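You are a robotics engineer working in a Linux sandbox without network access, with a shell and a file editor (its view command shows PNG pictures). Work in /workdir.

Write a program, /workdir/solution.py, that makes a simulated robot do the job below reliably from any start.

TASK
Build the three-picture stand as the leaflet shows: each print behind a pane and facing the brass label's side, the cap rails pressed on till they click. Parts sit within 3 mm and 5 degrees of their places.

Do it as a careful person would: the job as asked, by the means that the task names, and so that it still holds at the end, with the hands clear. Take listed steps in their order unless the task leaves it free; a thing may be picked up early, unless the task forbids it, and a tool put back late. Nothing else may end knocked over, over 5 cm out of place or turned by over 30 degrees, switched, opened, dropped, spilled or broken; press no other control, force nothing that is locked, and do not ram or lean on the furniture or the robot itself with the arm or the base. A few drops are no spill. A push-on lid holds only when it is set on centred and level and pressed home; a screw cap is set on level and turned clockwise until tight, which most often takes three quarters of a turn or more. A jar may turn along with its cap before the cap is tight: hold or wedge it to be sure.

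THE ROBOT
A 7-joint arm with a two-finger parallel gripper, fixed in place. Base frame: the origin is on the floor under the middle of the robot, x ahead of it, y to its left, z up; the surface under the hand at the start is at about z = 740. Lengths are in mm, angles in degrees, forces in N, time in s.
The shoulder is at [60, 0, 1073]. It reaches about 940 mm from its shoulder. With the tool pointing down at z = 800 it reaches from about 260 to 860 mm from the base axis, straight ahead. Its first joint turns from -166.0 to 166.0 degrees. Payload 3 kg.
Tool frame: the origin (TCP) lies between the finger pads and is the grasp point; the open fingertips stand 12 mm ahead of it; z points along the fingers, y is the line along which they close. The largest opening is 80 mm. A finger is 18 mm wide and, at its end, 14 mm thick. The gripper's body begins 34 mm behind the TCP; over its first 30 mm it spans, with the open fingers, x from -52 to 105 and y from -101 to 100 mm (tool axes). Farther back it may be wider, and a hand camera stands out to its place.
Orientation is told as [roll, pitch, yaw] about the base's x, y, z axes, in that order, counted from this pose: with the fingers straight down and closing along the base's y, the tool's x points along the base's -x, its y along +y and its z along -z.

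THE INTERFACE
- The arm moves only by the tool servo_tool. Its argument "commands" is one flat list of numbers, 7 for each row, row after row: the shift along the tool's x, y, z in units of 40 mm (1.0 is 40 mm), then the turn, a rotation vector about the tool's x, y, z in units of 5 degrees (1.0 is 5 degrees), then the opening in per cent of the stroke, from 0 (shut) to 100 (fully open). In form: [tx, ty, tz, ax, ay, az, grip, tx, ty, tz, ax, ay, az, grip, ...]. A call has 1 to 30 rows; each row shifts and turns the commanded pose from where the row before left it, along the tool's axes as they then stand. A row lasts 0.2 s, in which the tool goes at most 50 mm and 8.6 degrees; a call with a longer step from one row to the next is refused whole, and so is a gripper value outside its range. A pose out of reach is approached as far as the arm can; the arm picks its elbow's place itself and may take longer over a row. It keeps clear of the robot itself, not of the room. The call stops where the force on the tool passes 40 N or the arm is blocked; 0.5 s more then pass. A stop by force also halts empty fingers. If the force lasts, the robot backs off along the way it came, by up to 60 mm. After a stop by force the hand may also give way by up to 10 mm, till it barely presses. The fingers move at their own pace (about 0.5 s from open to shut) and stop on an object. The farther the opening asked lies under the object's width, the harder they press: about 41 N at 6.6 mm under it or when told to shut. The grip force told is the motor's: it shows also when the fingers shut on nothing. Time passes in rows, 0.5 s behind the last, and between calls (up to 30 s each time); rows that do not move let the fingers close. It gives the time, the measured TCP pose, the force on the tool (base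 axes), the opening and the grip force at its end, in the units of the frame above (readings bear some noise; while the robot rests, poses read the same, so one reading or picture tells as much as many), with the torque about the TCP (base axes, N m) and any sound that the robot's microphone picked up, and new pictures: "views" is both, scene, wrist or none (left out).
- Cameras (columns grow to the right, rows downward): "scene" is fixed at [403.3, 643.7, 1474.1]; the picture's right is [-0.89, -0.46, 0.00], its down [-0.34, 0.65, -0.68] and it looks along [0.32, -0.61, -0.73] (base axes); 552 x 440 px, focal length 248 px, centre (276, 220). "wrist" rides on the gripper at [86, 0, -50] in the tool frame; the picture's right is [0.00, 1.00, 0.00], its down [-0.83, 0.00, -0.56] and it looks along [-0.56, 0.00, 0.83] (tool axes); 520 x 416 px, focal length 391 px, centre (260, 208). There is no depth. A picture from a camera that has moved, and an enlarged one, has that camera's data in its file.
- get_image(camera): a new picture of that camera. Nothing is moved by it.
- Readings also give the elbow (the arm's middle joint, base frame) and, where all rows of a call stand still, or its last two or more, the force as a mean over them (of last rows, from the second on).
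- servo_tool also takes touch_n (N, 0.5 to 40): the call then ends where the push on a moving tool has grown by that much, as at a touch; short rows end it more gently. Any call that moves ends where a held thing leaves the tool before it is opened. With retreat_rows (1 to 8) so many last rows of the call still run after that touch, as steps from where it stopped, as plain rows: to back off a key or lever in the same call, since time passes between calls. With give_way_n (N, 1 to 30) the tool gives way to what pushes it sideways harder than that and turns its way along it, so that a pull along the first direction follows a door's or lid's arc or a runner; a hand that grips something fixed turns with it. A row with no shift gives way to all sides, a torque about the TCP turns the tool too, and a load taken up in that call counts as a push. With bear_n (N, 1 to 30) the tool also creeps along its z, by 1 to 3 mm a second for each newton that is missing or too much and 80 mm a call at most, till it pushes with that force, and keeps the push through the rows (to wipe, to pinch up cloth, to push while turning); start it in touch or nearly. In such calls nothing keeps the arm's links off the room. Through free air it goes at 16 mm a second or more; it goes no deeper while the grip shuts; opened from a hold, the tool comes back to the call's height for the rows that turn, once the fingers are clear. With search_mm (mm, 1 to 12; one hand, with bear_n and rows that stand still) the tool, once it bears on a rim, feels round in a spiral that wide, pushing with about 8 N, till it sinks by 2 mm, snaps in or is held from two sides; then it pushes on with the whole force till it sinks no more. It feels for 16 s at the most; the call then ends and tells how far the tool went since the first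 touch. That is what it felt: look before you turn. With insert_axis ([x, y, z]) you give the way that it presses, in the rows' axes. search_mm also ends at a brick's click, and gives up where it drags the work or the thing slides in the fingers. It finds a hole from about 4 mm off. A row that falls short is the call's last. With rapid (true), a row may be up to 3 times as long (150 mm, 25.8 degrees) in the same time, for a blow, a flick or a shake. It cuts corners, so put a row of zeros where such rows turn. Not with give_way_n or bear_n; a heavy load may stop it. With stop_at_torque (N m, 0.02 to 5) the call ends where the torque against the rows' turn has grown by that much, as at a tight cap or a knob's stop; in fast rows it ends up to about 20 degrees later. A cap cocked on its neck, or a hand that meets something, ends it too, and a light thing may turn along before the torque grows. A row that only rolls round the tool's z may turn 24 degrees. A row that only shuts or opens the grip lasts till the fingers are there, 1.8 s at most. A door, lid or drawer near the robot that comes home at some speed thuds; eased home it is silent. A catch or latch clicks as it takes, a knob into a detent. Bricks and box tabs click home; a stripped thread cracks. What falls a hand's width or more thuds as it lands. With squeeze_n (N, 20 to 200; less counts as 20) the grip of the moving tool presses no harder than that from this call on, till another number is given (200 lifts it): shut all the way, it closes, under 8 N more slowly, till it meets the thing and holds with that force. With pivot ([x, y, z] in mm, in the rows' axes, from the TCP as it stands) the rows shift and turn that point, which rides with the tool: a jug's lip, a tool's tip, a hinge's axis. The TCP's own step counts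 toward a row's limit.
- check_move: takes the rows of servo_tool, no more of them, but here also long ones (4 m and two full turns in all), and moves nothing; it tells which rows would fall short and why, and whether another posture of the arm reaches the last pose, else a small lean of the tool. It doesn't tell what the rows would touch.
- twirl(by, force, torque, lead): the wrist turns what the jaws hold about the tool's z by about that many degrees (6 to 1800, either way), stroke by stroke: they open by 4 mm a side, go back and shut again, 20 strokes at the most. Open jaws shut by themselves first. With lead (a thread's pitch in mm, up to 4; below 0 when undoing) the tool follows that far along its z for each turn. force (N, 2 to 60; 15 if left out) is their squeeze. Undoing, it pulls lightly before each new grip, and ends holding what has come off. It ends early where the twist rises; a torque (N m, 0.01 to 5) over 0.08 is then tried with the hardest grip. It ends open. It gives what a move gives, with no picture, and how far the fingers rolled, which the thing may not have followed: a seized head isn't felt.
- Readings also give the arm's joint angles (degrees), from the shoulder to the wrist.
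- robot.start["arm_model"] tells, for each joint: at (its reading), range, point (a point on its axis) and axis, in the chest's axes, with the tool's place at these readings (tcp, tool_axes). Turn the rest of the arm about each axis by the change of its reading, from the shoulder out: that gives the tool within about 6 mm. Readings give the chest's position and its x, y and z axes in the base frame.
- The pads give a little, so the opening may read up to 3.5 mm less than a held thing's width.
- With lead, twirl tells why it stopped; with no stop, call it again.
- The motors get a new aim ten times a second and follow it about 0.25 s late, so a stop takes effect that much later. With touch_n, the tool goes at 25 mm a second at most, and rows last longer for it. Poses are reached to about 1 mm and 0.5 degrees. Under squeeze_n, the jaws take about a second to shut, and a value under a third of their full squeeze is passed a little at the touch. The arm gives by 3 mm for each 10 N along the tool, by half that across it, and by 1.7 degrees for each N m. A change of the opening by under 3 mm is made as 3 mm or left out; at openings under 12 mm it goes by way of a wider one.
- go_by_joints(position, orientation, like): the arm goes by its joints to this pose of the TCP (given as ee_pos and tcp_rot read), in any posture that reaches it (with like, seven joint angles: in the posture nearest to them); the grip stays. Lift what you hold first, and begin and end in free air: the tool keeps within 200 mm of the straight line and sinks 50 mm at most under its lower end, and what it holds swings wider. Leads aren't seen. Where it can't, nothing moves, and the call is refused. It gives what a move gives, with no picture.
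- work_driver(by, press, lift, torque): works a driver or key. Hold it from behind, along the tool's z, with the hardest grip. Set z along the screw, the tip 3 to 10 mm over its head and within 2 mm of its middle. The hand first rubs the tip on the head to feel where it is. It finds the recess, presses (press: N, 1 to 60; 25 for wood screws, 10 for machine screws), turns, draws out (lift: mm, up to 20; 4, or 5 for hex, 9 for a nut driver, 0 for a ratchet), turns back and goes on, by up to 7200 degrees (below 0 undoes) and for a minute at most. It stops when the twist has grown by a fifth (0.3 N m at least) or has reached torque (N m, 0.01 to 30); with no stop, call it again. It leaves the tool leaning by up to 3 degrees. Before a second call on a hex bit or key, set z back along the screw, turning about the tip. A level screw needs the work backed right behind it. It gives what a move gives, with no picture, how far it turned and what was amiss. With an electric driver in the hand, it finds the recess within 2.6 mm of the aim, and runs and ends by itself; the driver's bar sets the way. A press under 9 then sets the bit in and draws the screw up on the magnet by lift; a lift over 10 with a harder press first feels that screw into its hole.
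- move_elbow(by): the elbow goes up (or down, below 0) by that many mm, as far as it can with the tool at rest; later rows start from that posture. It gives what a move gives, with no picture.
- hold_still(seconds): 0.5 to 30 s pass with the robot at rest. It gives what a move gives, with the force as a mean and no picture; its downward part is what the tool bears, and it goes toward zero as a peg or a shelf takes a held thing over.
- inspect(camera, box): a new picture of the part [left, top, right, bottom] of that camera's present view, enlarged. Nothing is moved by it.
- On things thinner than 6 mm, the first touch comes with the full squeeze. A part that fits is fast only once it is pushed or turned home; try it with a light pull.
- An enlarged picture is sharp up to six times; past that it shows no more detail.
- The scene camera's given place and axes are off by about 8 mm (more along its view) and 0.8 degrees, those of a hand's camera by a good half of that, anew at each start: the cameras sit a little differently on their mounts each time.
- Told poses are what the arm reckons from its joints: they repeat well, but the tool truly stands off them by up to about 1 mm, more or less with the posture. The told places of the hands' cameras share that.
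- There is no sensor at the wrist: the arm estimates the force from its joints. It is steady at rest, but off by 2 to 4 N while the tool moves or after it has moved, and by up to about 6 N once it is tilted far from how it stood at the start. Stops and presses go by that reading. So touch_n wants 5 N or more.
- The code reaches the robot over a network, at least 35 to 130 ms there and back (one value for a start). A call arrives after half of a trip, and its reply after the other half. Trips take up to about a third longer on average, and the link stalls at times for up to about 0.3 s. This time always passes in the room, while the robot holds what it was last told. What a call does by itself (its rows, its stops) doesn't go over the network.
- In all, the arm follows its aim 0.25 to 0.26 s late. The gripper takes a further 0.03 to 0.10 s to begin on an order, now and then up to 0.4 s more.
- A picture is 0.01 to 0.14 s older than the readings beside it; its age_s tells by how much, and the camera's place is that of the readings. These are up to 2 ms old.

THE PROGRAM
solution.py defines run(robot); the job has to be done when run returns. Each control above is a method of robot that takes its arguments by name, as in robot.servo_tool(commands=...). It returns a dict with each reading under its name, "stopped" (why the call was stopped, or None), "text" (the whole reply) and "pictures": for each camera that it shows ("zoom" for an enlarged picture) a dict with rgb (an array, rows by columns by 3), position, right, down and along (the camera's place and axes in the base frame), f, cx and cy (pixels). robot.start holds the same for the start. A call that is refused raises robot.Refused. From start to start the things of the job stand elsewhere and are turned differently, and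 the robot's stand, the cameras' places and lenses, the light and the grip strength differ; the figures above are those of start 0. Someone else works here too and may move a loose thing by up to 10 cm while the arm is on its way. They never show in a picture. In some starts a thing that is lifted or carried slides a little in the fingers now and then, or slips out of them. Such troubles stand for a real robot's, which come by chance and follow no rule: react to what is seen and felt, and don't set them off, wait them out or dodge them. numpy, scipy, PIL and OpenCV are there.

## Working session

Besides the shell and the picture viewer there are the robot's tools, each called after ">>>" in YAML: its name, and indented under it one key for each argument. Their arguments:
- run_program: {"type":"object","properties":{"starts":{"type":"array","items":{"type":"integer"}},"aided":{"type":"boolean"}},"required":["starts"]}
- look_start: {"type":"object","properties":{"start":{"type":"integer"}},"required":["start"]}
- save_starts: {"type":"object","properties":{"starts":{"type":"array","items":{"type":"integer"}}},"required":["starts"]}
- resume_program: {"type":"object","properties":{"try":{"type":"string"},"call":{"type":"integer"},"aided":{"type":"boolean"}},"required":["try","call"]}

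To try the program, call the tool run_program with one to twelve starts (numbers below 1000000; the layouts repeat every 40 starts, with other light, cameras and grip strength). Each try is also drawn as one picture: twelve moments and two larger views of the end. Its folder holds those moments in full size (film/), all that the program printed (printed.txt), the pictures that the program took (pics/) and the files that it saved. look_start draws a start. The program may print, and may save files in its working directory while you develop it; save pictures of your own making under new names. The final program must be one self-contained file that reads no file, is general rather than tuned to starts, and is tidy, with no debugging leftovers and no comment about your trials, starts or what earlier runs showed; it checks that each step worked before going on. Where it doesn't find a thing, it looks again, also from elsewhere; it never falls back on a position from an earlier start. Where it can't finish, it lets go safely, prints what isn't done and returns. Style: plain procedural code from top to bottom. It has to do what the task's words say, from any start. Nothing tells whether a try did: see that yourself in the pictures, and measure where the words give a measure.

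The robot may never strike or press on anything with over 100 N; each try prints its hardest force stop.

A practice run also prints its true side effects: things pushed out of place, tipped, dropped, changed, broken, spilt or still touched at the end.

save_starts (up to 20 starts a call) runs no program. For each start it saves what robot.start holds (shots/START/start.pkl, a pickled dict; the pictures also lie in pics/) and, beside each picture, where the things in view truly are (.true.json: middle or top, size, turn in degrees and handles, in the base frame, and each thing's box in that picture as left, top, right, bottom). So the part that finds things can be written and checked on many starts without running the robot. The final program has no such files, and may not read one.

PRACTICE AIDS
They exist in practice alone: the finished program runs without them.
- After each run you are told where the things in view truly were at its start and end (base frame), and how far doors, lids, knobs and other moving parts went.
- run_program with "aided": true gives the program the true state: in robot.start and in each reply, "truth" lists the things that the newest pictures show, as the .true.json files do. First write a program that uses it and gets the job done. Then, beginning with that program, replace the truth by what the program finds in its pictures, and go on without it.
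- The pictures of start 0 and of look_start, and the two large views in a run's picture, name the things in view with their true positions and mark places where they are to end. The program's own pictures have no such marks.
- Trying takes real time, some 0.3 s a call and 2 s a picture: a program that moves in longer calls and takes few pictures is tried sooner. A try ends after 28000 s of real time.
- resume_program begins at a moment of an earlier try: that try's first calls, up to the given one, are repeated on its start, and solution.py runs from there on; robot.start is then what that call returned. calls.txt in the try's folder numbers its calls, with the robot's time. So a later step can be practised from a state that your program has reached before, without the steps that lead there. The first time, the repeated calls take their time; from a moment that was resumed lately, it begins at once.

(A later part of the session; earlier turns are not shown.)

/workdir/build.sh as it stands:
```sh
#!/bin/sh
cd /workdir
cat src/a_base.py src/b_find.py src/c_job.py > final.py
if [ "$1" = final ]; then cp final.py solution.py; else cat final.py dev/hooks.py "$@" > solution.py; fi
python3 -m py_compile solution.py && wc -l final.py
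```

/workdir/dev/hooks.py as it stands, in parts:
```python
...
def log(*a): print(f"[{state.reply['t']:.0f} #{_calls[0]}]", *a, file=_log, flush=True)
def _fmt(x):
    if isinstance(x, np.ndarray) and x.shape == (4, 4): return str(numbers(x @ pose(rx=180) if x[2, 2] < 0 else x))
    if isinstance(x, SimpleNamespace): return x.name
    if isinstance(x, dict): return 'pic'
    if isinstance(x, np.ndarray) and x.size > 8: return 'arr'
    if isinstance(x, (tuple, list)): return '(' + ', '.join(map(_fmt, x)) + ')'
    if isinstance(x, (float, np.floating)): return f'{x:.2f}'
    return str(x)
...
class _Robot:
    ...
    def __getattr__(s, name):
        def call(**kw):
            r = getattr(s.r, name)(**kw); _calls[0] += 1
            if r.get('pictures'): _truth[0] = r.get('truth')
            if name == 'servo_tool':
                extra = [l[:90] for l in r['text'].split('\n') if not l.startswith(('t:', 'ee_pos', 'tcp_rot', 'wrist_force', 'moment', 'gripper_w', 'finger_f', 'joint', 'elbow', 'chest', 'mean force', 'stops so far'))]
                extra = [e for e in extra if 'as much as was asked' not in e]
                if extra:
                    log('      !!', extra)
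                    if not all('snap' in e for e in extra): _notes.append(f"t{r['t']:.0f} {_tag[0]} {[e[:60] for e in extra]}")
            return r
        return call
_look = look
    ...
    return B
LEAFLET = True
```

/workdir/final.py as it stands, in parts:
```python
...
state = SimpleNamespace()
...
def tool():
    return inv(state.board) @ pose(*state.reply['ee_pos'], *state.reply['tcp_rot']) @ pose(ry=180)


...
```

```bash
cd /workdir; ./build.sh final; cp solution.py good_v2.py; ./build.sh; grep -n -B3 -A5 "left the tool" runs/032_start19/log.txt | cut -c1-230; echo; awk '/^\[(9[0-9]|1[0-2][0-9]|17[0-9]|20[0-9]|21[0-9]) /' runs/032_start23/log.txt | grep "take\|lower\|match" | cut -c1-200; echo;  awk '/^\[3[0-4][0-9] /' runs/032_start28/log.txt | grep "take\|lower\|match"| cut -c1-200
python3 - <<'E'
import cv2, glob, numpy as np
ims=[]
for f in sorted(glob.glob('/workdir/runs/032_*/leaflet.png')):
    im=cv2.imread(f); im=cv2.resize(im,(440,350)); cv2.putText(im,f.split('_')[-1].split('/')[0],(5,20),0,0.6,(0,255,255),2); ims.append(im)
cv2.imwrite('/tmp/m1.png',np.vstack([np.hstack(ims[i:i+4]) for i in range(0,12,4)]))
E
```

```text
737 final.py
737 final.py
62-[252 #164] >> slide_in_sheet -375 -55 0
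63-[257 #167]    match_edges [-375.  -55.    0.    0.    0.    0.] -> ([-375.   -51.6    0.     0.     0.    -0.2], 0.61) d017 truth acrylic pane [-375.1  -52.7   49.7   -0.1    2. ]
64-[266 #172]    take sheet [-375.  -55.   70.   -0.    0.    0.] -> True tool [-374.6  -55.1   95.1    0.1    0.     0.1] F [ 0.1  0.8 -1.8] w 1.5
65:[266 #173]       !! ['stopped in row 4: the held thing left the tool; the commanded pose is now the measured one']
66-[268 #173]    seat sheet [  0.   -2.2 151.   -0.    0.    0. ] 45.00 -> False 
67-[272 #176]    match_edges [-375.  -55.    0.    0.    0.    0.] -> ([-378.8  -54.     0.     0.     0.     0.1], 0.57) d018 truth acrylic pane [-379.3  -54.1   49.7   -0.1    0. ]
68-[282 #182]    take sheet [-378.8  -55.    70.    -0.     0.     0. ] -> True tool [-378.5  -55.1   94.5   -0.    -0.1    0.1] F [-0.3  0.7 -1.3] w 1.5
69-[291 #185]    lower [  0.   -2.2 151.   -0.    0.    0. ] 75.00 -> -3.46 tool [  0.2  -2.2 147.5   0.1   0.    0.1] F [ 0.6  0.9 -1. ] w 1.5
70-[291 #185]    seat sheet [  0.   -2.2 151.   -0.    0.    0. ] 45.00 -> True 

[90 #67]    match_edges [265.  55.   0.   0.   0.   0.] -> ([265.1  53.8   0.    0.    0.   -0.2], 0.51) d012 truth grooved gilt frame [263.4  54.3  60.2   0.    0. ]
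[98 #73]    take frame [225.6  55.   90.   -0.    0.  -90. ] -> True tool [225.5  54.7 114.1  -0.    0.  -90. ] F [ 0.6  0.1 -2.3] w 12.6
[106 #76]    lower [-141.5    0.   106.    -0.     0.   -90. ] 44 -> 8.71 tool [-142.3    0.1  114.7    0.1    0.1  -89.9] F [ 0.1 -1.2 -1.9] w 12.6
[111 #80]    lower [-141.5    5.   106.    -0.     0.   -90. ] 34 -> 22.71 tool [-141.     5.2  128.7   -0.     0.1  -90. ] F [-1.   1.4 -0.3] w 12.6
[114 #82]    lower [-141.5    0.   106.    -0.     0.   -90. ] 26.71 -> 8.61 tool [-141.7    0.7  114.6    0.1    0.   -90. ] F [-0.5 -1.8 -1. ] w 12.6
[126 #91]    match_edges [-265. -165.    0.    0.    0.    0.] -> ([-266.5 -162.6    0.     0.     0.     0. ], 0.66) d013 truth blue flower print [-266.1 -164.6   51.2    0.     2. ]
[126 #91]    flower_colour pic -266.49 -165 -> blue 
[179 #119]    lower [-102.     2.2  103.    -0.     0.     0. ] 123.00 -> 11.21 tool [-101.9    2.1  114.2   -0.    -0.2    0.1] F [-1.1 -1.   0. ] w 1.5
[200 #132]    take sheet [-239.2   55.    71.    -0.    15.     0. ] -> True tool [-239.4   55.4   95.2   -0.    15.    -0.2] F [-0.3  0.6 -2.8] w 1.5
[208 #137]    lower [-238. -165.   71.   -0.   15.    0.] 50 -> 16.51 tool [-238.2 -165.3   87.5    0.1   14.9   -0.1] F [ 0.8 -2.2 -3. ] w 1.5
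[211 #139]    lower [-238. -170.   71.   -0.   15.    0.] 40 -> 19.91 tool [-238.6 -169.9   90.9    0.2   15.    -0.1] F [ 0.2 -1.1 -0.5] w 1.5
[215 #141]    lower [-238. -165.   71.   -0.   15.    0.] 24 -> -0.19 tool [-238.2 -165.5   70.8    0.1   15.    -0.1] F [ 1.1 -0.6 -2.3] w 1.5

[301 #184]    lower [-348. -165.   71.   -0.   15.    0.] 50 -> 0.10 tool [-347.8 -165.    71.1    0.2   15.    -0. ] F [ 0.6 -0.3  1.5] w 1.5
[307 #189]    match_edges [-375. -165.    0.    0.    0.    0.] -> ([-377.  -165.2    0.     0.     0.     0. ], 0.56) d019 truth acrylic pane [-375.5 -165.2   50.1    0.1    0. ]
[317 #195]    take sheet [-377. -165.   70.   -0.    0.    0.] -> True tool [-377.2 -165.2   94.5    0.2   -0.1   -0.1] F [-0.1  0.8 -1.7] w 1.5
[328 #202]    lower [102.   -2.2 151.   -0.    0.    0. ] 75.00 -> 45.00 tool [101.8  -1.9 196.    0.2  -0.2  -0.2] F [-0.2 -1.2  0.9] w 1.5
[332 #205]    lower [102.   -7.2 151.   -0.    0.    0. ] 65.00 -> 45.30 tool [101.3  -6.8 196.3   0.2  -0.1  -0.2] F [-0.7 -0.1  1.1] w 1.5
[335 #208]    lower [102.   -2.2 151.   -0.    0.    0. ] 49.30 -> 45.10 tool [102.3  -1.5 196.1   0.2  -0.3  -0.2] F [0.2 0.4 0.3] w 1.5
[338 #210]    lower [102.   -2.9 151.   -0.    0.    0. ] 49.30 -> 44.90 tool [101.8  -2.5 195.9   0.2  -0.2  -0.2] F [ 0.6 -0.1  2.7] w 1.5
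[340 #212]    lower [102.   -1.5 151.   -0.    0.    0. ] 49.30 -> 45.10 tool [101.8  -1.3 196.1   0.2  -0.1  -0.2] F [1.2 0.4 0.8] w 1.5
[344 #214]    lower [100.7  -2.2 151.   -0.    0.    0. ] 49.30 -> -2.60 tool [100.9  -2.1 148.4   0.2  -0.1  -0.2] F [-1.1 -0.2  0.9] w 1.5
```

View /tmp/m1.png

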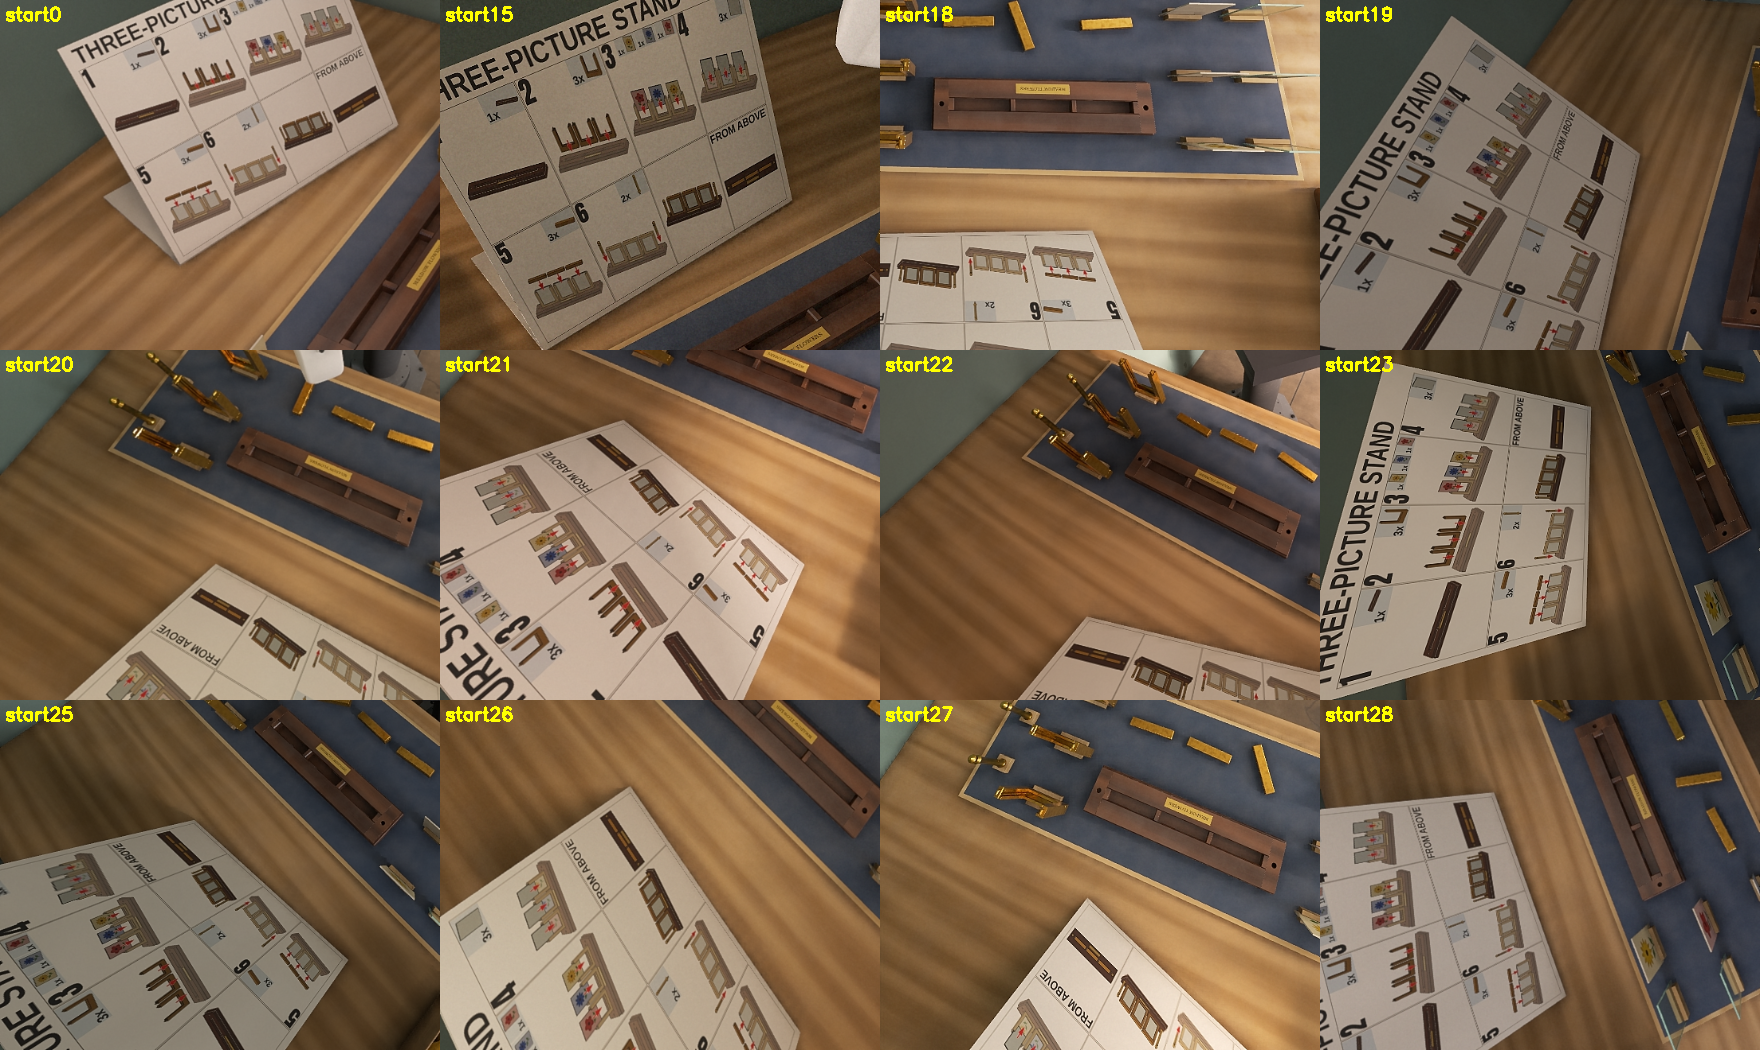

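```bash
cd /workdir; cat > dev/caps.py <<'E'
import re,sys,glob
for f in sorted(glob.glob(sys.argv[1]+'/log.txt')):
    L=open(f).read().split('\n'); out=[]; on=False
    for l in L:
        if '>> close_frame' in l: on=True; out.append('|')
        if '>> stand_pillar' in l: on=False
        if not on: continue
        if 'match_edges' in l:
            m=re.search(r'-> \(\[(.*?)\], (.*?)\)',l); x=[float(a) for a in m.group(1).split()]
            out.append(f'({x[0]:.0f},{x[1]:.0f},{x[5]:.0f}:{m.group(2)[1:]})')
        if 'snap' in l: out.append('snap'+l.split('#')[1].split(']')[0])
        if ' seat ' in l: out.append('seat'+l.split('#')[1].split(']')[0])
        if 'drag' in l: out.append('DRAG')
    print(f.split('/')[1][9:], *out)
E
python3 dev/caps.py 'runs/032*'
```

```text
0 | (-131,-154,16:.64) (-131,-154,17:.55) seat244 snap245 | (21,-143,-33:.57) (21,-143,-33:.59) seat266 snap267 | (143,-150,-128:.61) (143,-150,-128:.58) seat288 snap289
15 | (-126,-145,4:.72) (-124,-146,4:.57) seat211 snap212 | (-1,-145,-3:.69) (0,-145,-3:.58) seat233 snap234 | (124,-145,2:.70) (125,-145,2:.61) seat257 snap258
18 | (-125,-145,4:.67) (-125,-145,4:.51) seat204 snap205 | (29,-140,-71:.64) (30,-140,-72:.49) seat225 snap226 | (125,-145,2:.68) (126,-145,2:.49) seat245 snap246
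19 | (-126,-145,4:.72) (-125,-145,4:.57) seat223 snap224 | (20,-125,-48:.61) (21,-125,-49:.57) seat243 snap244 | (139,-155,-44:.61) (140,-155,-44:.59) seat264 snap265
20 | (-125,-145,4:.70) (-126,-145,4:.60) seat244 snap245 | (0,-145,-3:.70) (0,-145,-3:.58) seat266 snap267 | (116,-154,-86:.69) (117,-154,-86:.59) seat287 snap288
21 | (-125,-145,4:.69) (-125,-145,4:.52) seat204 snap205 | (0,-146,-2:.66) (-0,-145,-3:.52) seat229 snap230 | (125,-145,2:.72) (125,-145,2:.54) seat250 snap251
22 | (-146,-142,-13:.64) (-146,-142,-13:.60) seat219 snap220 | (-0,-145,-2:.67) (-0,-145,-3:.60) seat245 snap246 | (114,-135,-7:.68) (114,-135,-7:.60) seat270 snap271
23 | (-125,-145,4:.70) (-125,-146,4:.62) seat244 snap245 | (18,-133,-113:.66) (18,-134,-113:.65) seat269 snap270 | (142,-129,-131:.59) (142,-129,-131:.64) seat290 snap291
25 | (-126,-145,4:.72) (-125,-145,4:.50) seat206 snap207 | (-0,-145,-3:.69) (0,-145,-3:.52) seat230 snap231 | (127,-133,29:.58) (127,-133,29:.51) seat250 snap251
26 | (-125,-145,4:.72) (-125,-145,4:.59) seat219 snap220 | (-0,-145,-3:.72) (0,-145,-3:.55) seat244 snap245 | (125,-145,2:.73) (125,-145,2:.54) seat266 snap267
27 | (-113,-150,-57:.61) (-112,-150,-58:.57) seat239 snap240 | (0,-145,-3:.70) (-0,-146,-3:.50) seat259 snap260 | (125,-145,2:.72) (125,-145,2:.53) seat284 snap285
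28 | (-125,-145,4:.73) (-125,-145,4:.56) seat233 snap234 | (-14,-146,-106:.70) (-14,-146,-106:.56) seat255 snap256 | (125,-145,2:.73) (125,-145,2:.58) seat280 snap281
```

```bash
cd /workdir; python3 - <<'E'
h=open('dev/hooks.py').read()
h=h.replace("""            return r
        return call""","""                    if 'left the tool' in r['text']:
                        state.reply = r; _notes.append(f"   LOST at {_fmt(tool())}")
            return r
        return call""")
h=h.replace("LEAFLET = True","LEAFLET = False")
open('dev/hooks.py','w').write(h)
E
./build.sh
```

```text
737 final.py
```

>>> run_program:
  starts: [29,30,32,33,34,35,36,37,38,39,56,46]
  aided: true

```text
start 29: the program ran to its end; ended at 502 s after 320 calls; force stops 0; side effects: none; picture: runs/033_start29/film.png
truly, at the start (base frame, mm): grooved gilt frame middle [613.0, 359.0, 808.0], turned -45.0 degrees; red flower print middle [161.0, 656.0, 799.0], turned -45.0 degrees; acrylic pane middle [161.0, 812.0, 799.0], turned -45.0 degrees; grooved gilt frame middle [535.0, 281.0, 808.0], turned -45.0 degrees; blue flower print middle [84.0, 579.0, 799.0], turned -45.0 degrees; acrylic pane middle [84.0, 734.0, 799.0], turned -45.0 degrees; grooved gilt frame middle [457.0, 203.0, 808.0], turned -45.0 degrees; yellow flower print middle [239.0, 734.0, 799.0], turned -45.0 degrees; acrylic pane middle [6.0, 656.0, 799.0], turned -45.0 degrees; brass pillar middle [670.0, 260.0, 810.0], turned -45.0 degrees; brass pillar middle [599.0, 189.0, 810.0], turned -45.0 degrees; cap rail middle [196.0, 493.0, 756.0], turned -41.0 degrees; cap rail middle [284.0, 404.0, 756.0], turned -48.0 degrees; cap rail middle [373.0, 316.0, 756.0], turned -43.0 degrees
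truly, at the end (base frame, mm): grooved gilt frame middle [315.0, 579.0, 824.0], turned -45.0 degrees; red flower print middle [317.0, 581.0, 832.0], turned -45.0 degrees; acrylic pane middle [457.0, 434.0, 832.0], turned -45.0 degrees; grooved gilt frame middle [387.0, 507.0, 824.0], turned -45.0 degrees; blue flower print middle [389.0, 509.0, 832.0], turned -45.0 degrees; acrylic pane middle [386.0, 506.0, 832.0], turned -45.0 degrees; grooved gilt frame middle [459.0, 435.0, 824.0], turned -45.0 degrees; yellow flower print middle [460.0, 437.0, 832.0], turned -45.0 degrees; acrylic pane middle [313.0, 577.0, 832.0], turned -45.0 degrees; brass pillar middle [507.0, 387.0, 826.0], turned -45.0 degrees; brass pillar middle [267.0, 627.0, 826.0], turned -45.0 degrees; cap rail middle [315.0, 579.0, 883.0], turned -45.0 degrees; cap rail middle [387.0, 507.0, 883.0], turned -45.0 degrees; cap rail middle [459.0, 435.0, 883.0], turned -45.0 degrees; mantel job board middle [348.0, 468.0, 754.0], turned -45.0 degrees; walnut plinth middle [387.0, 507.0, 764.0], turned -45.0 degrees
The stand is built.
t71 frame ['stopped in row 3: the held thing left the tool; the commande']
   LOST at [225.3 -55.  205.9  -0.    0.2 -89.8]
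t71 frame seat False

start 30: the program ran to its end; ended at 507 s after 314 calls; force stops 0; side effects: none; picture: runs/033_start30/film.png
truly, at the start (base frame, mm): grooved gilt frame middle [719.0, 323.0, 808.0], turned -45.0 degrees; red flower print middle [268.0, 621.0, 799.0], turned -45.0 degrees; acrylic pane middle [268.0, 777.0, 799.0], turned -45.0 degrees; grooved gilt frame middle [641.0, 245.0, 808.0], turned -45.0 degrees; blue flower print middle [190.0, 543.0, 799.0], turned -45.0 degrees; acrylic pane middle [190.0, 699.0, 799.0], turned -45.0 degrees; grooved gilt frame middle [564.0, 168.0, 808.0], turned -45.0 degrees; yellow flower print middle [345.0, 699.0, 799.0], turned -45.0 degrees; acrylic pane middle [112.0, 621.0, 799.0], turned -45.0 degrees; brass pillar middle [776.0, 224.0, 810.0], turned -45.0 degrees; brass pillar middle [705.0, 153.0, 810.0], turned -45.0 degrees; cap rail middle [302.0, 457.0, 756.0], turned -41.0 degrees; cap rail middle [390.0, 369.0, 756.0], turned -48.0 degrees; cap rail middle [479.0, 281.0, 756.0], turned -43.0 degrees; mantel job board middle [454.0, 433.0, 754.0], turned -45.0 degrees; walnut plinth middle [493.0, 472.0, 764.0], turned -45.0 degrees
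truly, at the end (base frame, mm): grooved gilt frame middle [421.0, 544.0, 824.0], turned -45.0 degrees; red flower print middle [423.0, 545.0, 832.0], turned -45.0 degrees; acrylic pane middle [563.0, 398.0, 832.0], turned -45.0 degrees; grooved gilt frame middle [493.0, 472.0, 824.0], turned -45.0 degrees; blue flower print middle [495.0, 473.0, 832.0], turned -45.0 degrees; acrylic pane middle [492.0, 470.0, 832.0], turned -45.0 degrees; grooved gilt frame middle [565.0, 400.0, 824.0], turned -45.0 degrees; yellow flower print middle [567.0, 401.0, 832.0], turned -45.0 degrees; acrylic pane middle [419.0, 542.0, 832.0], turned -45.0 degrees; brass pillar middle [613.0, 352.0, 826.0], turned -45.0 degrees; brass pillar middle [373.0, 592.0, 826.0], turned -45.0 degrees; cap rail middle [421.0, 544.0, 883.0], turned -45.0 degrees; cap rail middle [493.0, 472.0, 883.0], turned -45.0 degrees; cap rail middle [565.0, 400.0, 883.0], turned -45.0 degrees; mantel job board middle [454.0, 433.0, 754.0], turned -45.0 degrees; walnut plinth middle [493.0, 472.0, 764.0], turned -45.0 degrees
The stand is built.

start 32: the program ran to its end; ended at 547 s after 346 calls; force stops 0; side effects: none; picture: runs/033_start32/film.png
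truly, at the start (base frame, mm): grooved gilt frame middle [648.0, 394.0, 808.0], turned -45.0 degrees; red flower print middle [197.0, 692.0, 799.0], turned -45.0 degrees; acrylic pane middle [197.0, 847.0, 799.0], turned -45.0 degrees; grooved gilt frame middle [571.0, 316.0, 808.0], turned -45.0 degrees; blue flower print middle [119.0, 614.0, 799.0], turned -45.0 degrees; acrylic pane middle [119.0, 770.0, 799.0], turned -45.0 degrees; grooved gilt frame middle [493.0, 238.0, 808.0], turned -45.0 degrees; yellow flower print middle [275.0, 770.0, 799.0], turned -45.0 degrees; acrylic pane middle [41.0, 692.0, 799.0], turned -45.0 degrees; brass pillar middle [705.0, 295.0, 810.0], turned -45.0 degrees; brass pillar middle [634.0, 224.0, 810.0], turned -45.0 degrees; cap rail middle [231.0, 513.0, 756.0], turned -144.0 degrees; cap rail middle [302.0, 436.0, 756.0], turned 77.0 degrees; cap rail middle [424.0, 342.0, 756.0], turned 58.0 degrees
truly, at the end (base frame, mm): grooved gilt frame middle [350.0, 615.0, 824.0], turned -45.0 degrees; red flower print middle [352.0, 616.0, 832.0], turned -45.0 degrees; acrylic pane middle [493.0, 469.0, 832.0], turned -45.0 degrees; grooved gilt frame middle [422.0, 542.0, 824.0], turned -45.0 degrees; blue flower print middle [424.0, 544.0, 832.0], turned -45.0 degrees; acrylic pane middle [420.0, 541.0, 832.0], turned -45.0 degrees; grooved gilt frame middle [494.0, 471.0, 824.0], turned -45.0 degrees; yellow flower print middle [496.0, 473.0, 832.0], turned -45.0 degrees; acrylic pane middle [348.0, 613.0, 832.0], turned -45.0 degrees; brass pillar middle [542.0, 422.0, 826.0], turned -45.0 degrees; brass pillar middle [302.0, 663.0, 826.0], turned -45.0 degrees; cap rail middle [350.0, 615.0, 883.0], turned -45.0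 degrees; cap rail middle [422.0, 542.0, 883.0], turned 135.0 degrees; cap rail middle [494.0, 471.0, 883.0], turned 135.0 degrees; mantel job board middle [383.0, 504.0, 754.0], turned -45.0 degrees; walnut plinth middle [422.0, 543.0, 764.0], turned -45.0 degrees
The stand is built.
t50 frame lower 3.72
t320 sheet lower 17.82
t323 sheet lower 37.92
t326 sheet lower 17.92
t349 sheet lower 44.72
t352 sheet lower 44.72
t355 sheet lower 44.72
t357 sheet lower 44.32
t359 sheet lower 44.72
t466 frame lower 5.62
t469 frame lower 7.62

start 33: the program ran to its end; ended at 539 s after 356 calls; force stops 0; side effects: none; picture: runs/033_start33/film.png
truly, at the start (base frame, mm): grooved gilt frame middle [648.0, 394.0, 808.0], turned -45.0 degrees; red flower print middle [197.0, 692.0, 799.0], turned -45.0 degrees; acrylic pane middle [197.0, 847.0, 799.0], turned -45.0 degrees; grooved gilt frame middle [571.0, 316.0, 808.0], turned -45.0 degrees; blue flower print middle [119.0, 614.0, 799.0], turned -45.0 degrees; acrylic pane middle [119.0, 770.0, 799.0], turned -45.0 degrees; grooved gilt frame middle [493.0, 238.0, 808.0], turned -45.0 degrees; yellow flower print middle [275.0, 770.0, 799.0], turned -45.0 degrees; acrylic pane middle [41.0, 692.0, 799.0], turned -45.0 degrees; brass pillar middle [705.0, 295.0, 810.0], turned -45.0 degrees; brass pillar middle [634.0, 224.0, 810.0], turned -45.0 degrees; cap rail middle [221.0, 520.0, 756.0], turned -120.0 degrees; cap rail middle [320.0, 440.0, 756.0], turned -48.0 degrees; cap rail middle [422.0, 356.0, 756.0], turned -2.0 degrees; mantel job board middle [383.0, 503.0, 754.0], turned -45.0 degrees; walnut plinth middle [422.0, 542.0, 764.0], turned -45.0 degrees
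truly, at the end (base frame, mm): grooved gilt frame middle [350.0, 615.0, 824.0], turned -45.0 degrees; red flower print middle [351.0, 616.0, 832.0], turned -45.0 degrees; acrylic pane middle [493.0, 469.0, 832.0], turned -45.0 degrees; grooved gilt frame middle [422.0, 543.0, 824.0], turned -45.0 degrees; blue flower print middle [424.0, 545.0, 832.0], turned -45.0 degrees; acrylic pane middle [421.0, 542.0, 832.0], turned -45.0 degrees; grooved gilt frame middle [494.0, 470.0, 824.0], turned -45.0 degrees; yellow flower print middle [496.0, 472.0, 832.0], turned -45.0 degrees; acrylic pane middle [348.0, 613.0, 832.0], turned -45.0 degrees; brass pillar middle [542.0, 422.0, 826.0], turned -45.0 degrees; brass pillar middle [302.0, 663.0, 826.0], turned -47.0 degrees; cap rail middle [350.0, 615.0, 883.0], turned -45.0 degrees; cap rail middle [422.0, 543.0, 883.0], turned -45.0 degrees; cap rail middle [494.0, 470.0, 883.0], turned -45.0 degrees; mantel job board middle [383.0, 504.0, 754.0], turned -45.0 degrees; walnut plinth middle [422.0, 543.0, 764.0], turned -45.0 degrees
The stand is built.
t486 pillar lower 12.58
t490 pillar lower 12.68
t493 pillar lower 12.38
t495 pillar lower 12.28

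start 34: the program ran to its end; ended at 505 s after 325 calls; force stops 1, the hardest at 40 N; side effects: none; picture: runs/033_start34/film.png
truly, at the start (base frame, mm): grooved gilt frame middle [684.0, 358.0, 808.0], turned -45.0 degrees; red flower print middle [232.0, 656.0, 799.0], turned -45.0 degrees; acrylic pane middle [232.0, 812.0, 799.0], turned -45.0 degrees; grooved gilt frame middle [606.0, 281.0, 808.0], turned -45.0 degrees; blue flower print middle [154.0, 579.0, 799.0], turned -45.0 degrees; acrylic pane middle [154.0, 734.0, 799.0], turned -45.0 degrees; grooved gilt frame middle [528.0, 203.0, 808.0], turned -45.0 degrees; yellow flower print middle [310.0, 734.0, 799.0], turned -45.0 degrees; acrylic pane middle [77.0, 656.0, 799.0], turned -45.0 degrees; brass pillar middle [740.0, 260.0, 810.0], turned -45.0 degrees; brass pillar middle [670.0, 189.0, 810.0], turned -45.0 degrees; cap rail middle [267.0, 493.0, 756.0], turned -41.0 degrees; cap rail middle [355.0, 404.0, 756.0], turned -48.0 degrees; cap rail middle [443.0, 316.0, 756.0], turned -43.0 degrees
truly, at the end (base frame, mm): grooved gilt frame middle [385.0, 580.0, 824.0], turned -45.0 degrees; red flower print middle [388.0, 581.0, 832.0], turned -45.0 degrees; acrylic pane middle [528.0, 433.0, 832.0], turned -45.0 degrees; grooved gilt frame middle [458.0, 508.0, 824.0], turned -45.0 degrees; blue flower print middle [460.0, 509.0, 832.0], turned -45.0 degrees; acrylic pane middle [456.0, 506.0, 832.0], turned -45.0 degrees; grooved gilt frame middle [530.0, 435.0, 824.0], turned -45.0 degrees; yellow flower print middle [532.0, 436.0, 832.0], turned -45.0 degrees; acrylic pane middle [384.0, 578.0, 832.0], turned -45.0 degrees; brass pillar middle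 [578.0, 387.0, 826.0], turned -45.0 degrees; brass pillar middle [338.0, 627.0, 826.0], turned -45.0 degrees; cap rail middle [385.0, 580.0, 883.0], turned -45.0 degrees; cap rail middle [458.0, 508.0, 883.0], turned -45.0 degrees; cap rail middle [530.0, 435.0, 883.0], turned -45.0 degrees; mantel job board middle [419.0, 468.0, 754.0], turned -45.0 degrees; walnut plinth middle [458.0, 507.0, 764.0], turned -45.0 degrees
The stand is built.
t75 frame lower 13.30
t78 frame lower 27.00
t82 frame lower 13.00
t264 sheet lower 44.70
t267 sheet lower 44.70
t270 sheet lower 44.80
t274 sheet lower 44.60
t396 frame ['heard: snap', 'stopped in row 10: the force on the tool passed its limit at']
t461 pillar lower 8.40
t464 pillar lower 8.80

start 35: the program ran to its end; ended at 546 s after 355 calls; force stops 0; side effects: none; picture: runs/033_start35/film.png
truly, at the start (base frame, mm): grooved gilt frame middle [719.0, 394.0, 808.0], turned -45.0 degrees; red flower print middle [268.0, 692.0, 799.0], turned -45.0 degrees; acrylic pane middle [268.0, 847.0, 799.0], turned -45.0 degrees; grooved gilt frame middle [641.0, 316.0, 808.0], turned -45.0 degrees; blue flower print middle [190.0, 614.0, 799.0], turned -45.0 degrees; acrylic pane middle [190.0, 770.0, 799.0], turned -45.0 degrees; grooved gilt frame middle [564.0, 238.0, 808.0], turned -45.0 degrees; yellow flower print middle [345.0, 770.0, 799.0], turned -45.0 degrees; acrylic pane middle [112.0, 692.0, 799.0], turned -45.0 degrees; brass pillar middle [776.0, 295.0, 810.0], turned -45.0 degrees; brass pillar middle [705.0, 224.0, 810.0], turned -45.0 degrees; cap rail middle [302.0, 528.0, 756.0], turned -41.0 degrees; cap rail middle [408.0, 421.0, 756.0], turned -92.0 degrees; cap rail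 middle [479.0, 351.0, 756.0], turned -43.0 degrees
truly, at the end (base frame, mm): grooved gilt frame middle [421.0, 615.0, 824.0], turned -45.0 degrees; red flower print middle [422.0, 617.0, 832.0], turned -45.0 degrees; acrylic pane middle [563.0, 469.0, 832.0], turned -45.0 degrees; grooved gilt frame middle [493.0, 542.0, 824.0], turned -45.0 degrees; blue flower print middle [495.0, 544.0, 832.0], turned -45.0 degrees; acrylic pane middle [492.0, 541.0, 832.0], turned -45.0 degrees; grooved gilt frame middle [565.0, 470.0, 824.0], turned -45.0 degrees; yellow flower print middle [567.0, 471.0, 832.0], turned -45.0 degrees; acrylic pane middle [419.0, 613.0, 832.0], turned -45.0 degrees; brass pillar middle [613.0, 422.0, 826.0], turned -45.0 degrees; brass pillar middle [373.0, 663.0, 826.0], turned -45.0 degrees; cap rail middle [421.0, 615.0, 883.0], turned -45.0 degrees; cap rail middle [493.0, 542.0, 883.0], turned -45.0 degrees; cap rail middle [565.0, 470.0, 883.0], turned -45.0 degrees; mantel job board middle [454.0, 504.0, 754.0], turned -45.0 degrees; walnut plinth middle [493.0, 543.0, 764.0], turned -45.0 degrees
The stand is built.
t356 sheet lower 52.57
t359 sheet lower 44.97
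t362 sheet lower 44.47
t364 sheet lower 44.47
t366 sheet lower 52.37
t369 sheet lower 45.17
t371 sheet lower 52.27

start 36: the program ran to its end; ended at 561 s after 353 calls; force stops 0; side effects: none; picture: runs/033_start36/film.png
truly, at the start (base frame, mm): grooved gilt frame middle [613.0, 359.0, 808.0], turned -45.0 degrees; red flower print middle [161.0, 656.0, 799.0], turned -45.0 degrees; acrylic pane middle [161.0, 812.0, 799.0], turned -45.0 degrees; grooved gilt frame middle [535.0, 281.0, 808.0], turned -45.0 degrees; blue flower print middle [84.0, 579.0, 799.0], turned -45.0 degrees; acrylic pane middle [84.0, 734.0, 799.0], turned -45.0 degrees; grooved gilt frame middle [457.0, 203.0, 808.0], turned -45.0 degrees; yellow flower print middle [239.0, 734.0, 799.0], turned -45.0 degrees; acrylic pane middle [6.0, 656.0, 799.0], turned -45.0 degrees; brass pillar middle [670.0, 260.0, 810.0], turned -45.0 degrees; brass pillar middle [599.0, 189.0, 810.0], turned -45.0 degrees; cap rail middle [196.0, 493.0, 756.0], turned -41.0 degrees; cap rail middle [284.0, 404.0, 756.0], turned -48.0 degrees; cap rail middle [370.0, 337.0, 756.0], turned -92.0 degrees; mantel job board middle [348.0, 468.0, 754.0], turned -45.0 degrees; walnut plinth middle [387.0, 507.0, 764.0], turned -45.0 degrees
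truly, at the end (base frame, mm): grooved gilt frame middle [315.0, 580.0, 824.0], turned -45.0 degrees; red flower print middle [316.0, 581.0, 832.0], turned -45.0 degrees; acrylic pane middle [457.0, 434.0, 832.0], turned -45.0 degrees; grooved gilt frame middle [387.0, 507.0, 824.0], turned -45.0 degrees; blue flower print middle [389.0, 509.0, 832.0], turned -45.0 degrees; acrylic pane middle [385.0, 506.0, 832.0], turned -45.0 degrees; grooved gilt frame middle [459.0, 435.0, 824.0], turned -45.0 degrees; yellow flower print middle [461.0, 437.0, 832.0], turned -45.0 degrees; acrylic pane middle [313.0, 578.0, 832.0], turned -45.0 degrees; brass pillar middle [507.0, 387.0, 826.0], turned -46.0 degrees; brass pillar middle [267.0, 627.0, 826.0], turned -45.0 degrees; cap rail middle [315.0, 580.0, 883.0], turned -45.0 degrees; cap rail middle [387.0, 507.0, 883.0], turned -45.0 degrees; cap rail middle [459.0, 435.0, 883.0], turned -45.0 degrees; mantel job board middle [348.0, 468.0, 754.0], turned -45.0 degrees; walnut plinth middle [387.0, 507.0, 764.0], turned -45.0 degrees
The stand is built.
t286 sheet lower 45.22
t289 sheet lower 45.12
t291 sheet lower 45.02
t330 sheet lower 20.32
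t334 sheet lower 20.42
t363 sheet lower 44.92
t366 sheet lower 45.02
t368 sheet lower 44.72
t371 sheet lower 44.72
t376 sheet lower 44.72

start 37: the program ran to its end; ended at 518 s after 324 calls; force stops 0; side effects: none; picture: runs/033_start37/film.png
truly, at the start (base frame, mm): grooved gilt frame middle [684.0, 358.0, 808.0], turned -45.0 degrees; red flower print middle [232.0, 656.0, 799.0], turned -45.0 degrees; acrylic pane middle [232.0, 812.0, 799.0], turned -45.0 degrees; grooved gilt frame middle [606.0, 281.0, 808.0], turned -45.0 degrees; blue flower print middle [154.0, 579.0, 799.0], turned -45.0 degrees; acrylic pane middle [154.0, 734.0, 799.0], turned -45.0 degrees; grooved gilt frame middle [528.0, 203.0, 808.0], turned -45.0 degrees; yellow flower print middle [310.0, 734.0, 799.0], turned -45.0 degrees; acrylic pane middle [77.0, 656.0, 799.0], turned -45.0 degrees; brass pillar middle [740.0, 260.0, 810.0], turned -45.0 degrees; brass pillar middle [670.0, 189.0, 810.0], turned -45.0 degrees; cap rail middle [272.0, 481.0, 756.0], turned 80.0 degrees; cap rail middle [375.0, 401.0, 756.0], turned -30.0 degrees; cap rail middle [443.0, 316.0, 756.0], turned -43.0 degrees
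truly, at the end (base frame, mm): grooved gilt frame middle [385.0, 580.0, 824.0], turned -45.0 degrees; red flower print middle [387.0, 581.0, 832.0], turned -45.0 degrees; acrylic pane middle [528.0, 434.0, 832.0], turned -45.0 degrees; grooved gilt frame middle [457.0, 508.0, 824.0], turned -45.0 degrees; blue flower print middle [459.0, 509.0, 832.0], turned -45.0 degrees; acrylic pane middle [456.0, 506.0, 832.0], turned -45.0 degrees; grooved gilt frame middle [530.0, 435.0, 824.0], turned -45.0 degrees; yellow flower print middle [531.0, 437.0, 832.0], turned -45.0 degrees; acrylic pane middle [384.0, 578.0, 832.0], turned -45.0 degrees; brass pillar middle [578.0, 387.0, 826.0], turned -45.0 degrees; brass pillar middle [337.0, 628.0, 826.0], turned -45.0 degrees; cap rail middle [385.0, 580.0, 883.0], turned 135.0 degrees; cap rail middle [457.0, 508.0, 883.0], turned -45.0 degrees; cap rail middle [530.0, 435.0, 883.0], turned -45.0 degrees; mantel job board middle [419.0, 468.0, 754.0], turned -45.0 degrees; walnut plinth middle [458.0, 507.0, 764.0], turned -45.0 degrees
The stand is built.
t140 sheet lower 93.26
t143 sheet lower 93.16

start 38: the program ran to its end; ended at 495 s after 296 calls; force stops 0; side effects: none; picture: runs/033_start38/film.png
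truly, at the start (base frame, mm): grooved gilt frame middle [578.0, 323.0, 808.0], turned -45.0 degrees; red flower print middle [126.0, 621.0, 799.0], turned -45.0 degrees; acrylic pane middle [126.0, 777.0, 799.0], turned -45.0 degrees; grooved gilt frame middle [500.0, 245.0, 808.0], turned -45.0 degrees; blue flower print middle [48.0, 543.0, 799.0], turned -45.0 degrees; acrylic pane middle [48.0, 699.0, 799.0], turned -45.0 degrees; grooved gilt frame middle [422.0, 168.0, 808.0], turned -45.0 degrees; yellow flower print middle [204.0, 699.0, 799.0], turned -45.0 degrees; acrylic pane middle [-29.0, 621.0, 799.0], turned -45.0 degrees; brass pillar middle [634.0, 224.0, 810.0], turned -45.0 degrees; brass pillar middle [564.0, 153.0, 810.0], turned -45.0 degrees; cap rail middle [145.0, 473.0, 756.0], turned -160.0 degrees; cap rail middle [233.0, 378.0, 756.0], turned 48.0 degrees; cap rail middle [337.0, 281.0, 756.0], turned -43.0 degrees; mantel job board middle [313.0, 433.0, 754.0], turned -45.0 degrees; walnut plinth middle [351.0, 472.0, 764.0], turned -45.0 degrees
truly, at the end (base frame, mm): grooved gilt frame middle [280.0, 544.0, 824.0], turned -45.0 degrees; red flower print middle [282.0, 546.0, 832.0], turned -45.0 degrees; acrylic pane middle [421.0, 398.0, 832.0], turned -45.0 degrees; grooved gilt frame middle [351.0, 472.0, 824.0], turned -45.0 degrees; blue flower print middle [352.0, 474.0, 832.0], turned -45.0 degrees; acrylic pane middle [349.0, 471.0, 832.0], turned -45.0 degrees; grooved gilt frame middle [423.0, 400.0, 824.0], turned -45.0 degrees; yellow flower print middle [424.0, 401.0, 832.0], turned -45.0 degrees; acrylic pane middle [278.0, 542.0, 832.0], turned -45.0 degrees; brass pillar middle [472.0, 351.0, 826.0], turned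 -45.0 degrees; brass pillar middle [231.0, 592.0, 826.0], turned -45.0 degrees; cap rail middle [280.0, 544.0, 883.0], turned -45.0 degrees; cap rail middle [351.0, 472.0, 883.0], turned 135.0 degrees; cap rail middle [423.0, 400.0, 883.0], turned -45.0 degrees; mantel job board middle [313.0, 433.0, 754.0], turned -45.0 degrees; walnut plinth middle [351.0, 472.0, 764.0], turned -45.0 degrees
The stand is built.

start 39: the program ran to its end; ended at 492 s after 307 calls; force stops 0; side effects: none; picture: runs/033_start39/film.png
truly, at the start (base frame, mm): grooved gilt frame middle [578.0, 323.0, 808.0], turned -45.0 degrees; red flower print middle [126.0, 621.0, 799.0], turned -45.0 degrees; acrylic pane middle [126.0, 777.0, 799.0], turned -45.0 degrees; grooved gilt frame middle [500.0, 245.0, 808.0], turned -45.0 degrees; blue flower print middle [48.0, 543.0, 799.0], turned -45.0 degrees; acrylic pane middle [48.0, 699.0, 799.0], turned -45.0 degrees; grooved gilt frame middle [422.0, 168.0, 808.0], turned -45.0 degrees; yellow flower print middle [204.0, 699.0, 799.0], turned -45.0 degrees; acrylic pane middle [-29.0, 621.0, 799.0], turned -45.0 degrees; brass pillar middle [634.0, 224.0, 810.0], turned -45.0 degrees; brass pillar middle [564.0, 153.0, 810.0], turned -45.0 degrees; cap rail middle [161.0, 457.0, 756.0], turned -41.0 degrees; cap rail middle [250.0, 380.0, 756.0], turned 2.0 degrees; cap rail middle [337.0, 281.0, 756.0], turned -43.0 degrees
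truly, at the end (base frame, mm): grooved gilt frame middle [279.0, 543.0, 824.0], turned -45.0 degrees; red flower print middle [281.0, 545.0, 832.0], turned -45.0 degrees; acrylic pane middle [422.0, 397.0, 832.0], turned -45.0 degrees; grooved gilt frame middle [352.0, 471.0, 824.0], turned -45.0 degrees; blue flower print middle [353.0, 473.0, 832.0], turned -45.0 degrees; acrylic pane middle [350.0, 469.0, 832.0], turned -45.0 degrees; grooved gilt frame middle [424.0, 399.0, 824.0], turned -45.0 degrees; yellow flower print middle [425.0, 401.0, 832.0], turned -45.0 degrees; acrylic pane middle [278.0, 542.0, 832.0], turned -45.0 degrees; brass pillar middle [472.0, 352.0, 826.0], turned -45.0 degrees; brass pillar middle [231.0, 592.0, 826.0], turned -45.0 degrees; cap rail middle [279.0, 543.0, 883.0], turned -45.0 degrees; cap rail middle [352.0, 471.0, 883.0], turned 135.0 degrees; cap rail middle [424.0, 399.0, 883.0], turned -45.0 degrees; mantel job board middle [313.0, 433.0, 754.0], turned -45.0 degrees; walnut plinth middle [351.0, 472.0, 764.0], turned -45.0 degrees
The stand is built.
t246 sheet lower 44.70
t249 sheet lower 44.90

start 56: the program ran to its end; ended at 502 s after 311 calls; force stops 0; side effects: none; picture: runs/033_start56/film.png
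truly, at the start (base frame, mm): grooved gilt frame middle [637.0, -180.0, 808.0], turned -90.0 degrees; red flower print middle [528.0, 350.0, 799.0], turned -90.0 degrees; acrylic pane middle [638.0, 460.0, 799.0], turned -90.0 degrees; grooved gilt frame middle [527.0, -180.0, 808.0], turned -90.0 degrees; blue flower print middle [418.0, 350.0, 799.0], turned -90.0 degrees; acrylic pane middle [528.0, 460.0, 799.0], turned -90.0 degrees; grooved gilt frame middle [417.0, -180.0, 808.0], turned -90.0 degrees; yellow flower print middle [638.0, 350.0, 799.0], turned -90.0 degrees; acrylic pane middle [418.0, 460.0, 799.0], turned -90.0 degrees; brass pillar middle [607.0, -290.0, 810.0], turned -90.0 degrees; brass pillar middle [507.0, -290.0, 810.0], turned -90.0 degrees; cap rail middle [434.0, 218.0, 756.0], turned 87.0 degrees; cap rail middle [437.0, 85.0, 756.0], turned -93.0 degrees; cap rail middle [437.0, -40.0, 756.0], turned -88.0 degrees
truly, at the end (base frame, mm): grooved gilt frame middle [582.0, 188.0, 824.0], turned -90.0 degrees; red flower print middle [585.0, 188.0, 832.0], turned -90.0 degrees; acrylic pane middle [580.0, -17.0, 832.0], turned -90.0 degrees; grooved gilt frame middle [582.0, 86.0, 824.0], turned -90.0 degrees; blue flower print middle [584.0, 86.0, 832.0], turned -90.0 degrees; acrylic pane middle [580.0, 86.0, 832.0], turned -90.0 degrees; grooved gilt frame middle [582.0, -17.0, 824.0], turned -90.0 degrees; yellow flower print middle [584.0, -17.0, 832.0], turned -90.0 degrees; acrylic pane middle [580.0, 188.0, 832.0], turned -90.0 degrees; brass pillar middle [582.0, -85.0, 826.0], turned -90.0 degrees; brass pillar middle [582.0, 255.0, 826.0], turned -90.0 degrees; cap rail middle [582.0, 188.0, 883.0], turned 90.0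 degrees; cap rail middle [582.0, 86.0, 883.0], turned -90.0 degrees; cap rail middle [582.0, -17.0, 883.0], turned -90.0 degrees; mantel job board middle [527.0, 85.0, 754.0], turned -90.0 degrees; walnut plinth middle [582.0, 85.0, 764.0], turned -90.0 degrees
The stand is built.
t179 sheet lower 8.78
t346 frame lower 7.58
t349 frame lower 8.48

start 46: the program ran to its end; ended at 488 s after 299 calls; force stops 0; side effects: none; picture: runs/033_start46/film.png
truly, at the start (base frame, mm): grooved gilt frame middle [380.0, 637.0, 808.0], turned 0.0 degrees; red flower print middle [-150.0, 528.0, 799.0], turned 0.0 degrees; acrylic pane middle [-260.0, 638.0, 799.0], turned 0.0 degrees; grooved gilt frame middle [380.0, 527.0, 808.0], turned 0.0 degrees; blue flower print middle [-150.0, 418.0, 799.0], turned 0.0 degrees; acrylic pane middle [-260.0, 528.0, 799.0], turned 0.0 degrees; grooved gilt frame middle [380.0, 417.0, 808.0], turned 0.0 degrees; yellow flower print middle [-150.0, 638.0, 799.0], turned 0.0 degrees; acrylic pane middle [-260.0, 418.0, 799.0], turned 0.0 degrees; brass pillar middle [490.0, 607.0, 810.0], turned 0.0 degrees; brass pillar middle [490.0, 507.0, 810.0], turned 0.0 degrees; cap rail middle [-10.0, 437.0, 756.0], turned 4.0 degrees; cap rail middle [104.0, 450.0, 756.0], turned -178.0 degrees; cap rail middle [240.0, 437.0, 756.0], turned 2.0 degrees; mantel job board middle [115.0, 527.0, 754.0], turned 0.0 degrees; walnut plinth middle [115.0, 582.0, 764.0], turned 0.0 degrees
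truly, at the end (base frame, mm): grooved gilt frame middle [14.0, 582.0, 824.0], turned 0.0 degrees; red flower print middle [13.0, 585.0, 832.0], turned 0.0 degrees; acrylic pane middle [218.0, 580.0, 832.0], turned 0.0 degrees; grooved gilt frame middle [116.0, 582.0, 824.0], turned 0.0 degrees; blue flower print middle [116.0, 585.0, 832.0], turned 0.0 degrees; acrylic pane middle [116.0, 580.0, 832.0], turned 0.0 degrees; grooved gilt frame middle [218.0, 582.0, 824.0], turned 0.0 degrees; yellow flower print middle [218.0, 585.0, 832.0], turned 0.0 degrees; acrylic pane middle [13.0, 580.0, 832.0], turned 0.0 degrees; brass pillar middle [285.0, 582.0, 826.0], turned 1.0 degrees; brass pillar middle [-54.0, 582.0, 826.0], turned 0.0 degrees; cap rail middle [14.0, 582.0, 883.0], turned 0.0 degrees; cap rail middle [116.0, 582.0, 883.0], turned -180.0 degrees; cap rail middle [218.0, 582.0, 883.0], turned 0.0 degrees; mantel job board middle [115.0, 527.0, 754.0], turned 0.0 degrees; walnut plinth middle [115.0, 582.0, 764.0], turned 0.0 degrees
The stand is built.
t216 sheet lower 5.61
t228 sheet ['out of reach, approached as far as the arm can: row 15 (row ']
```

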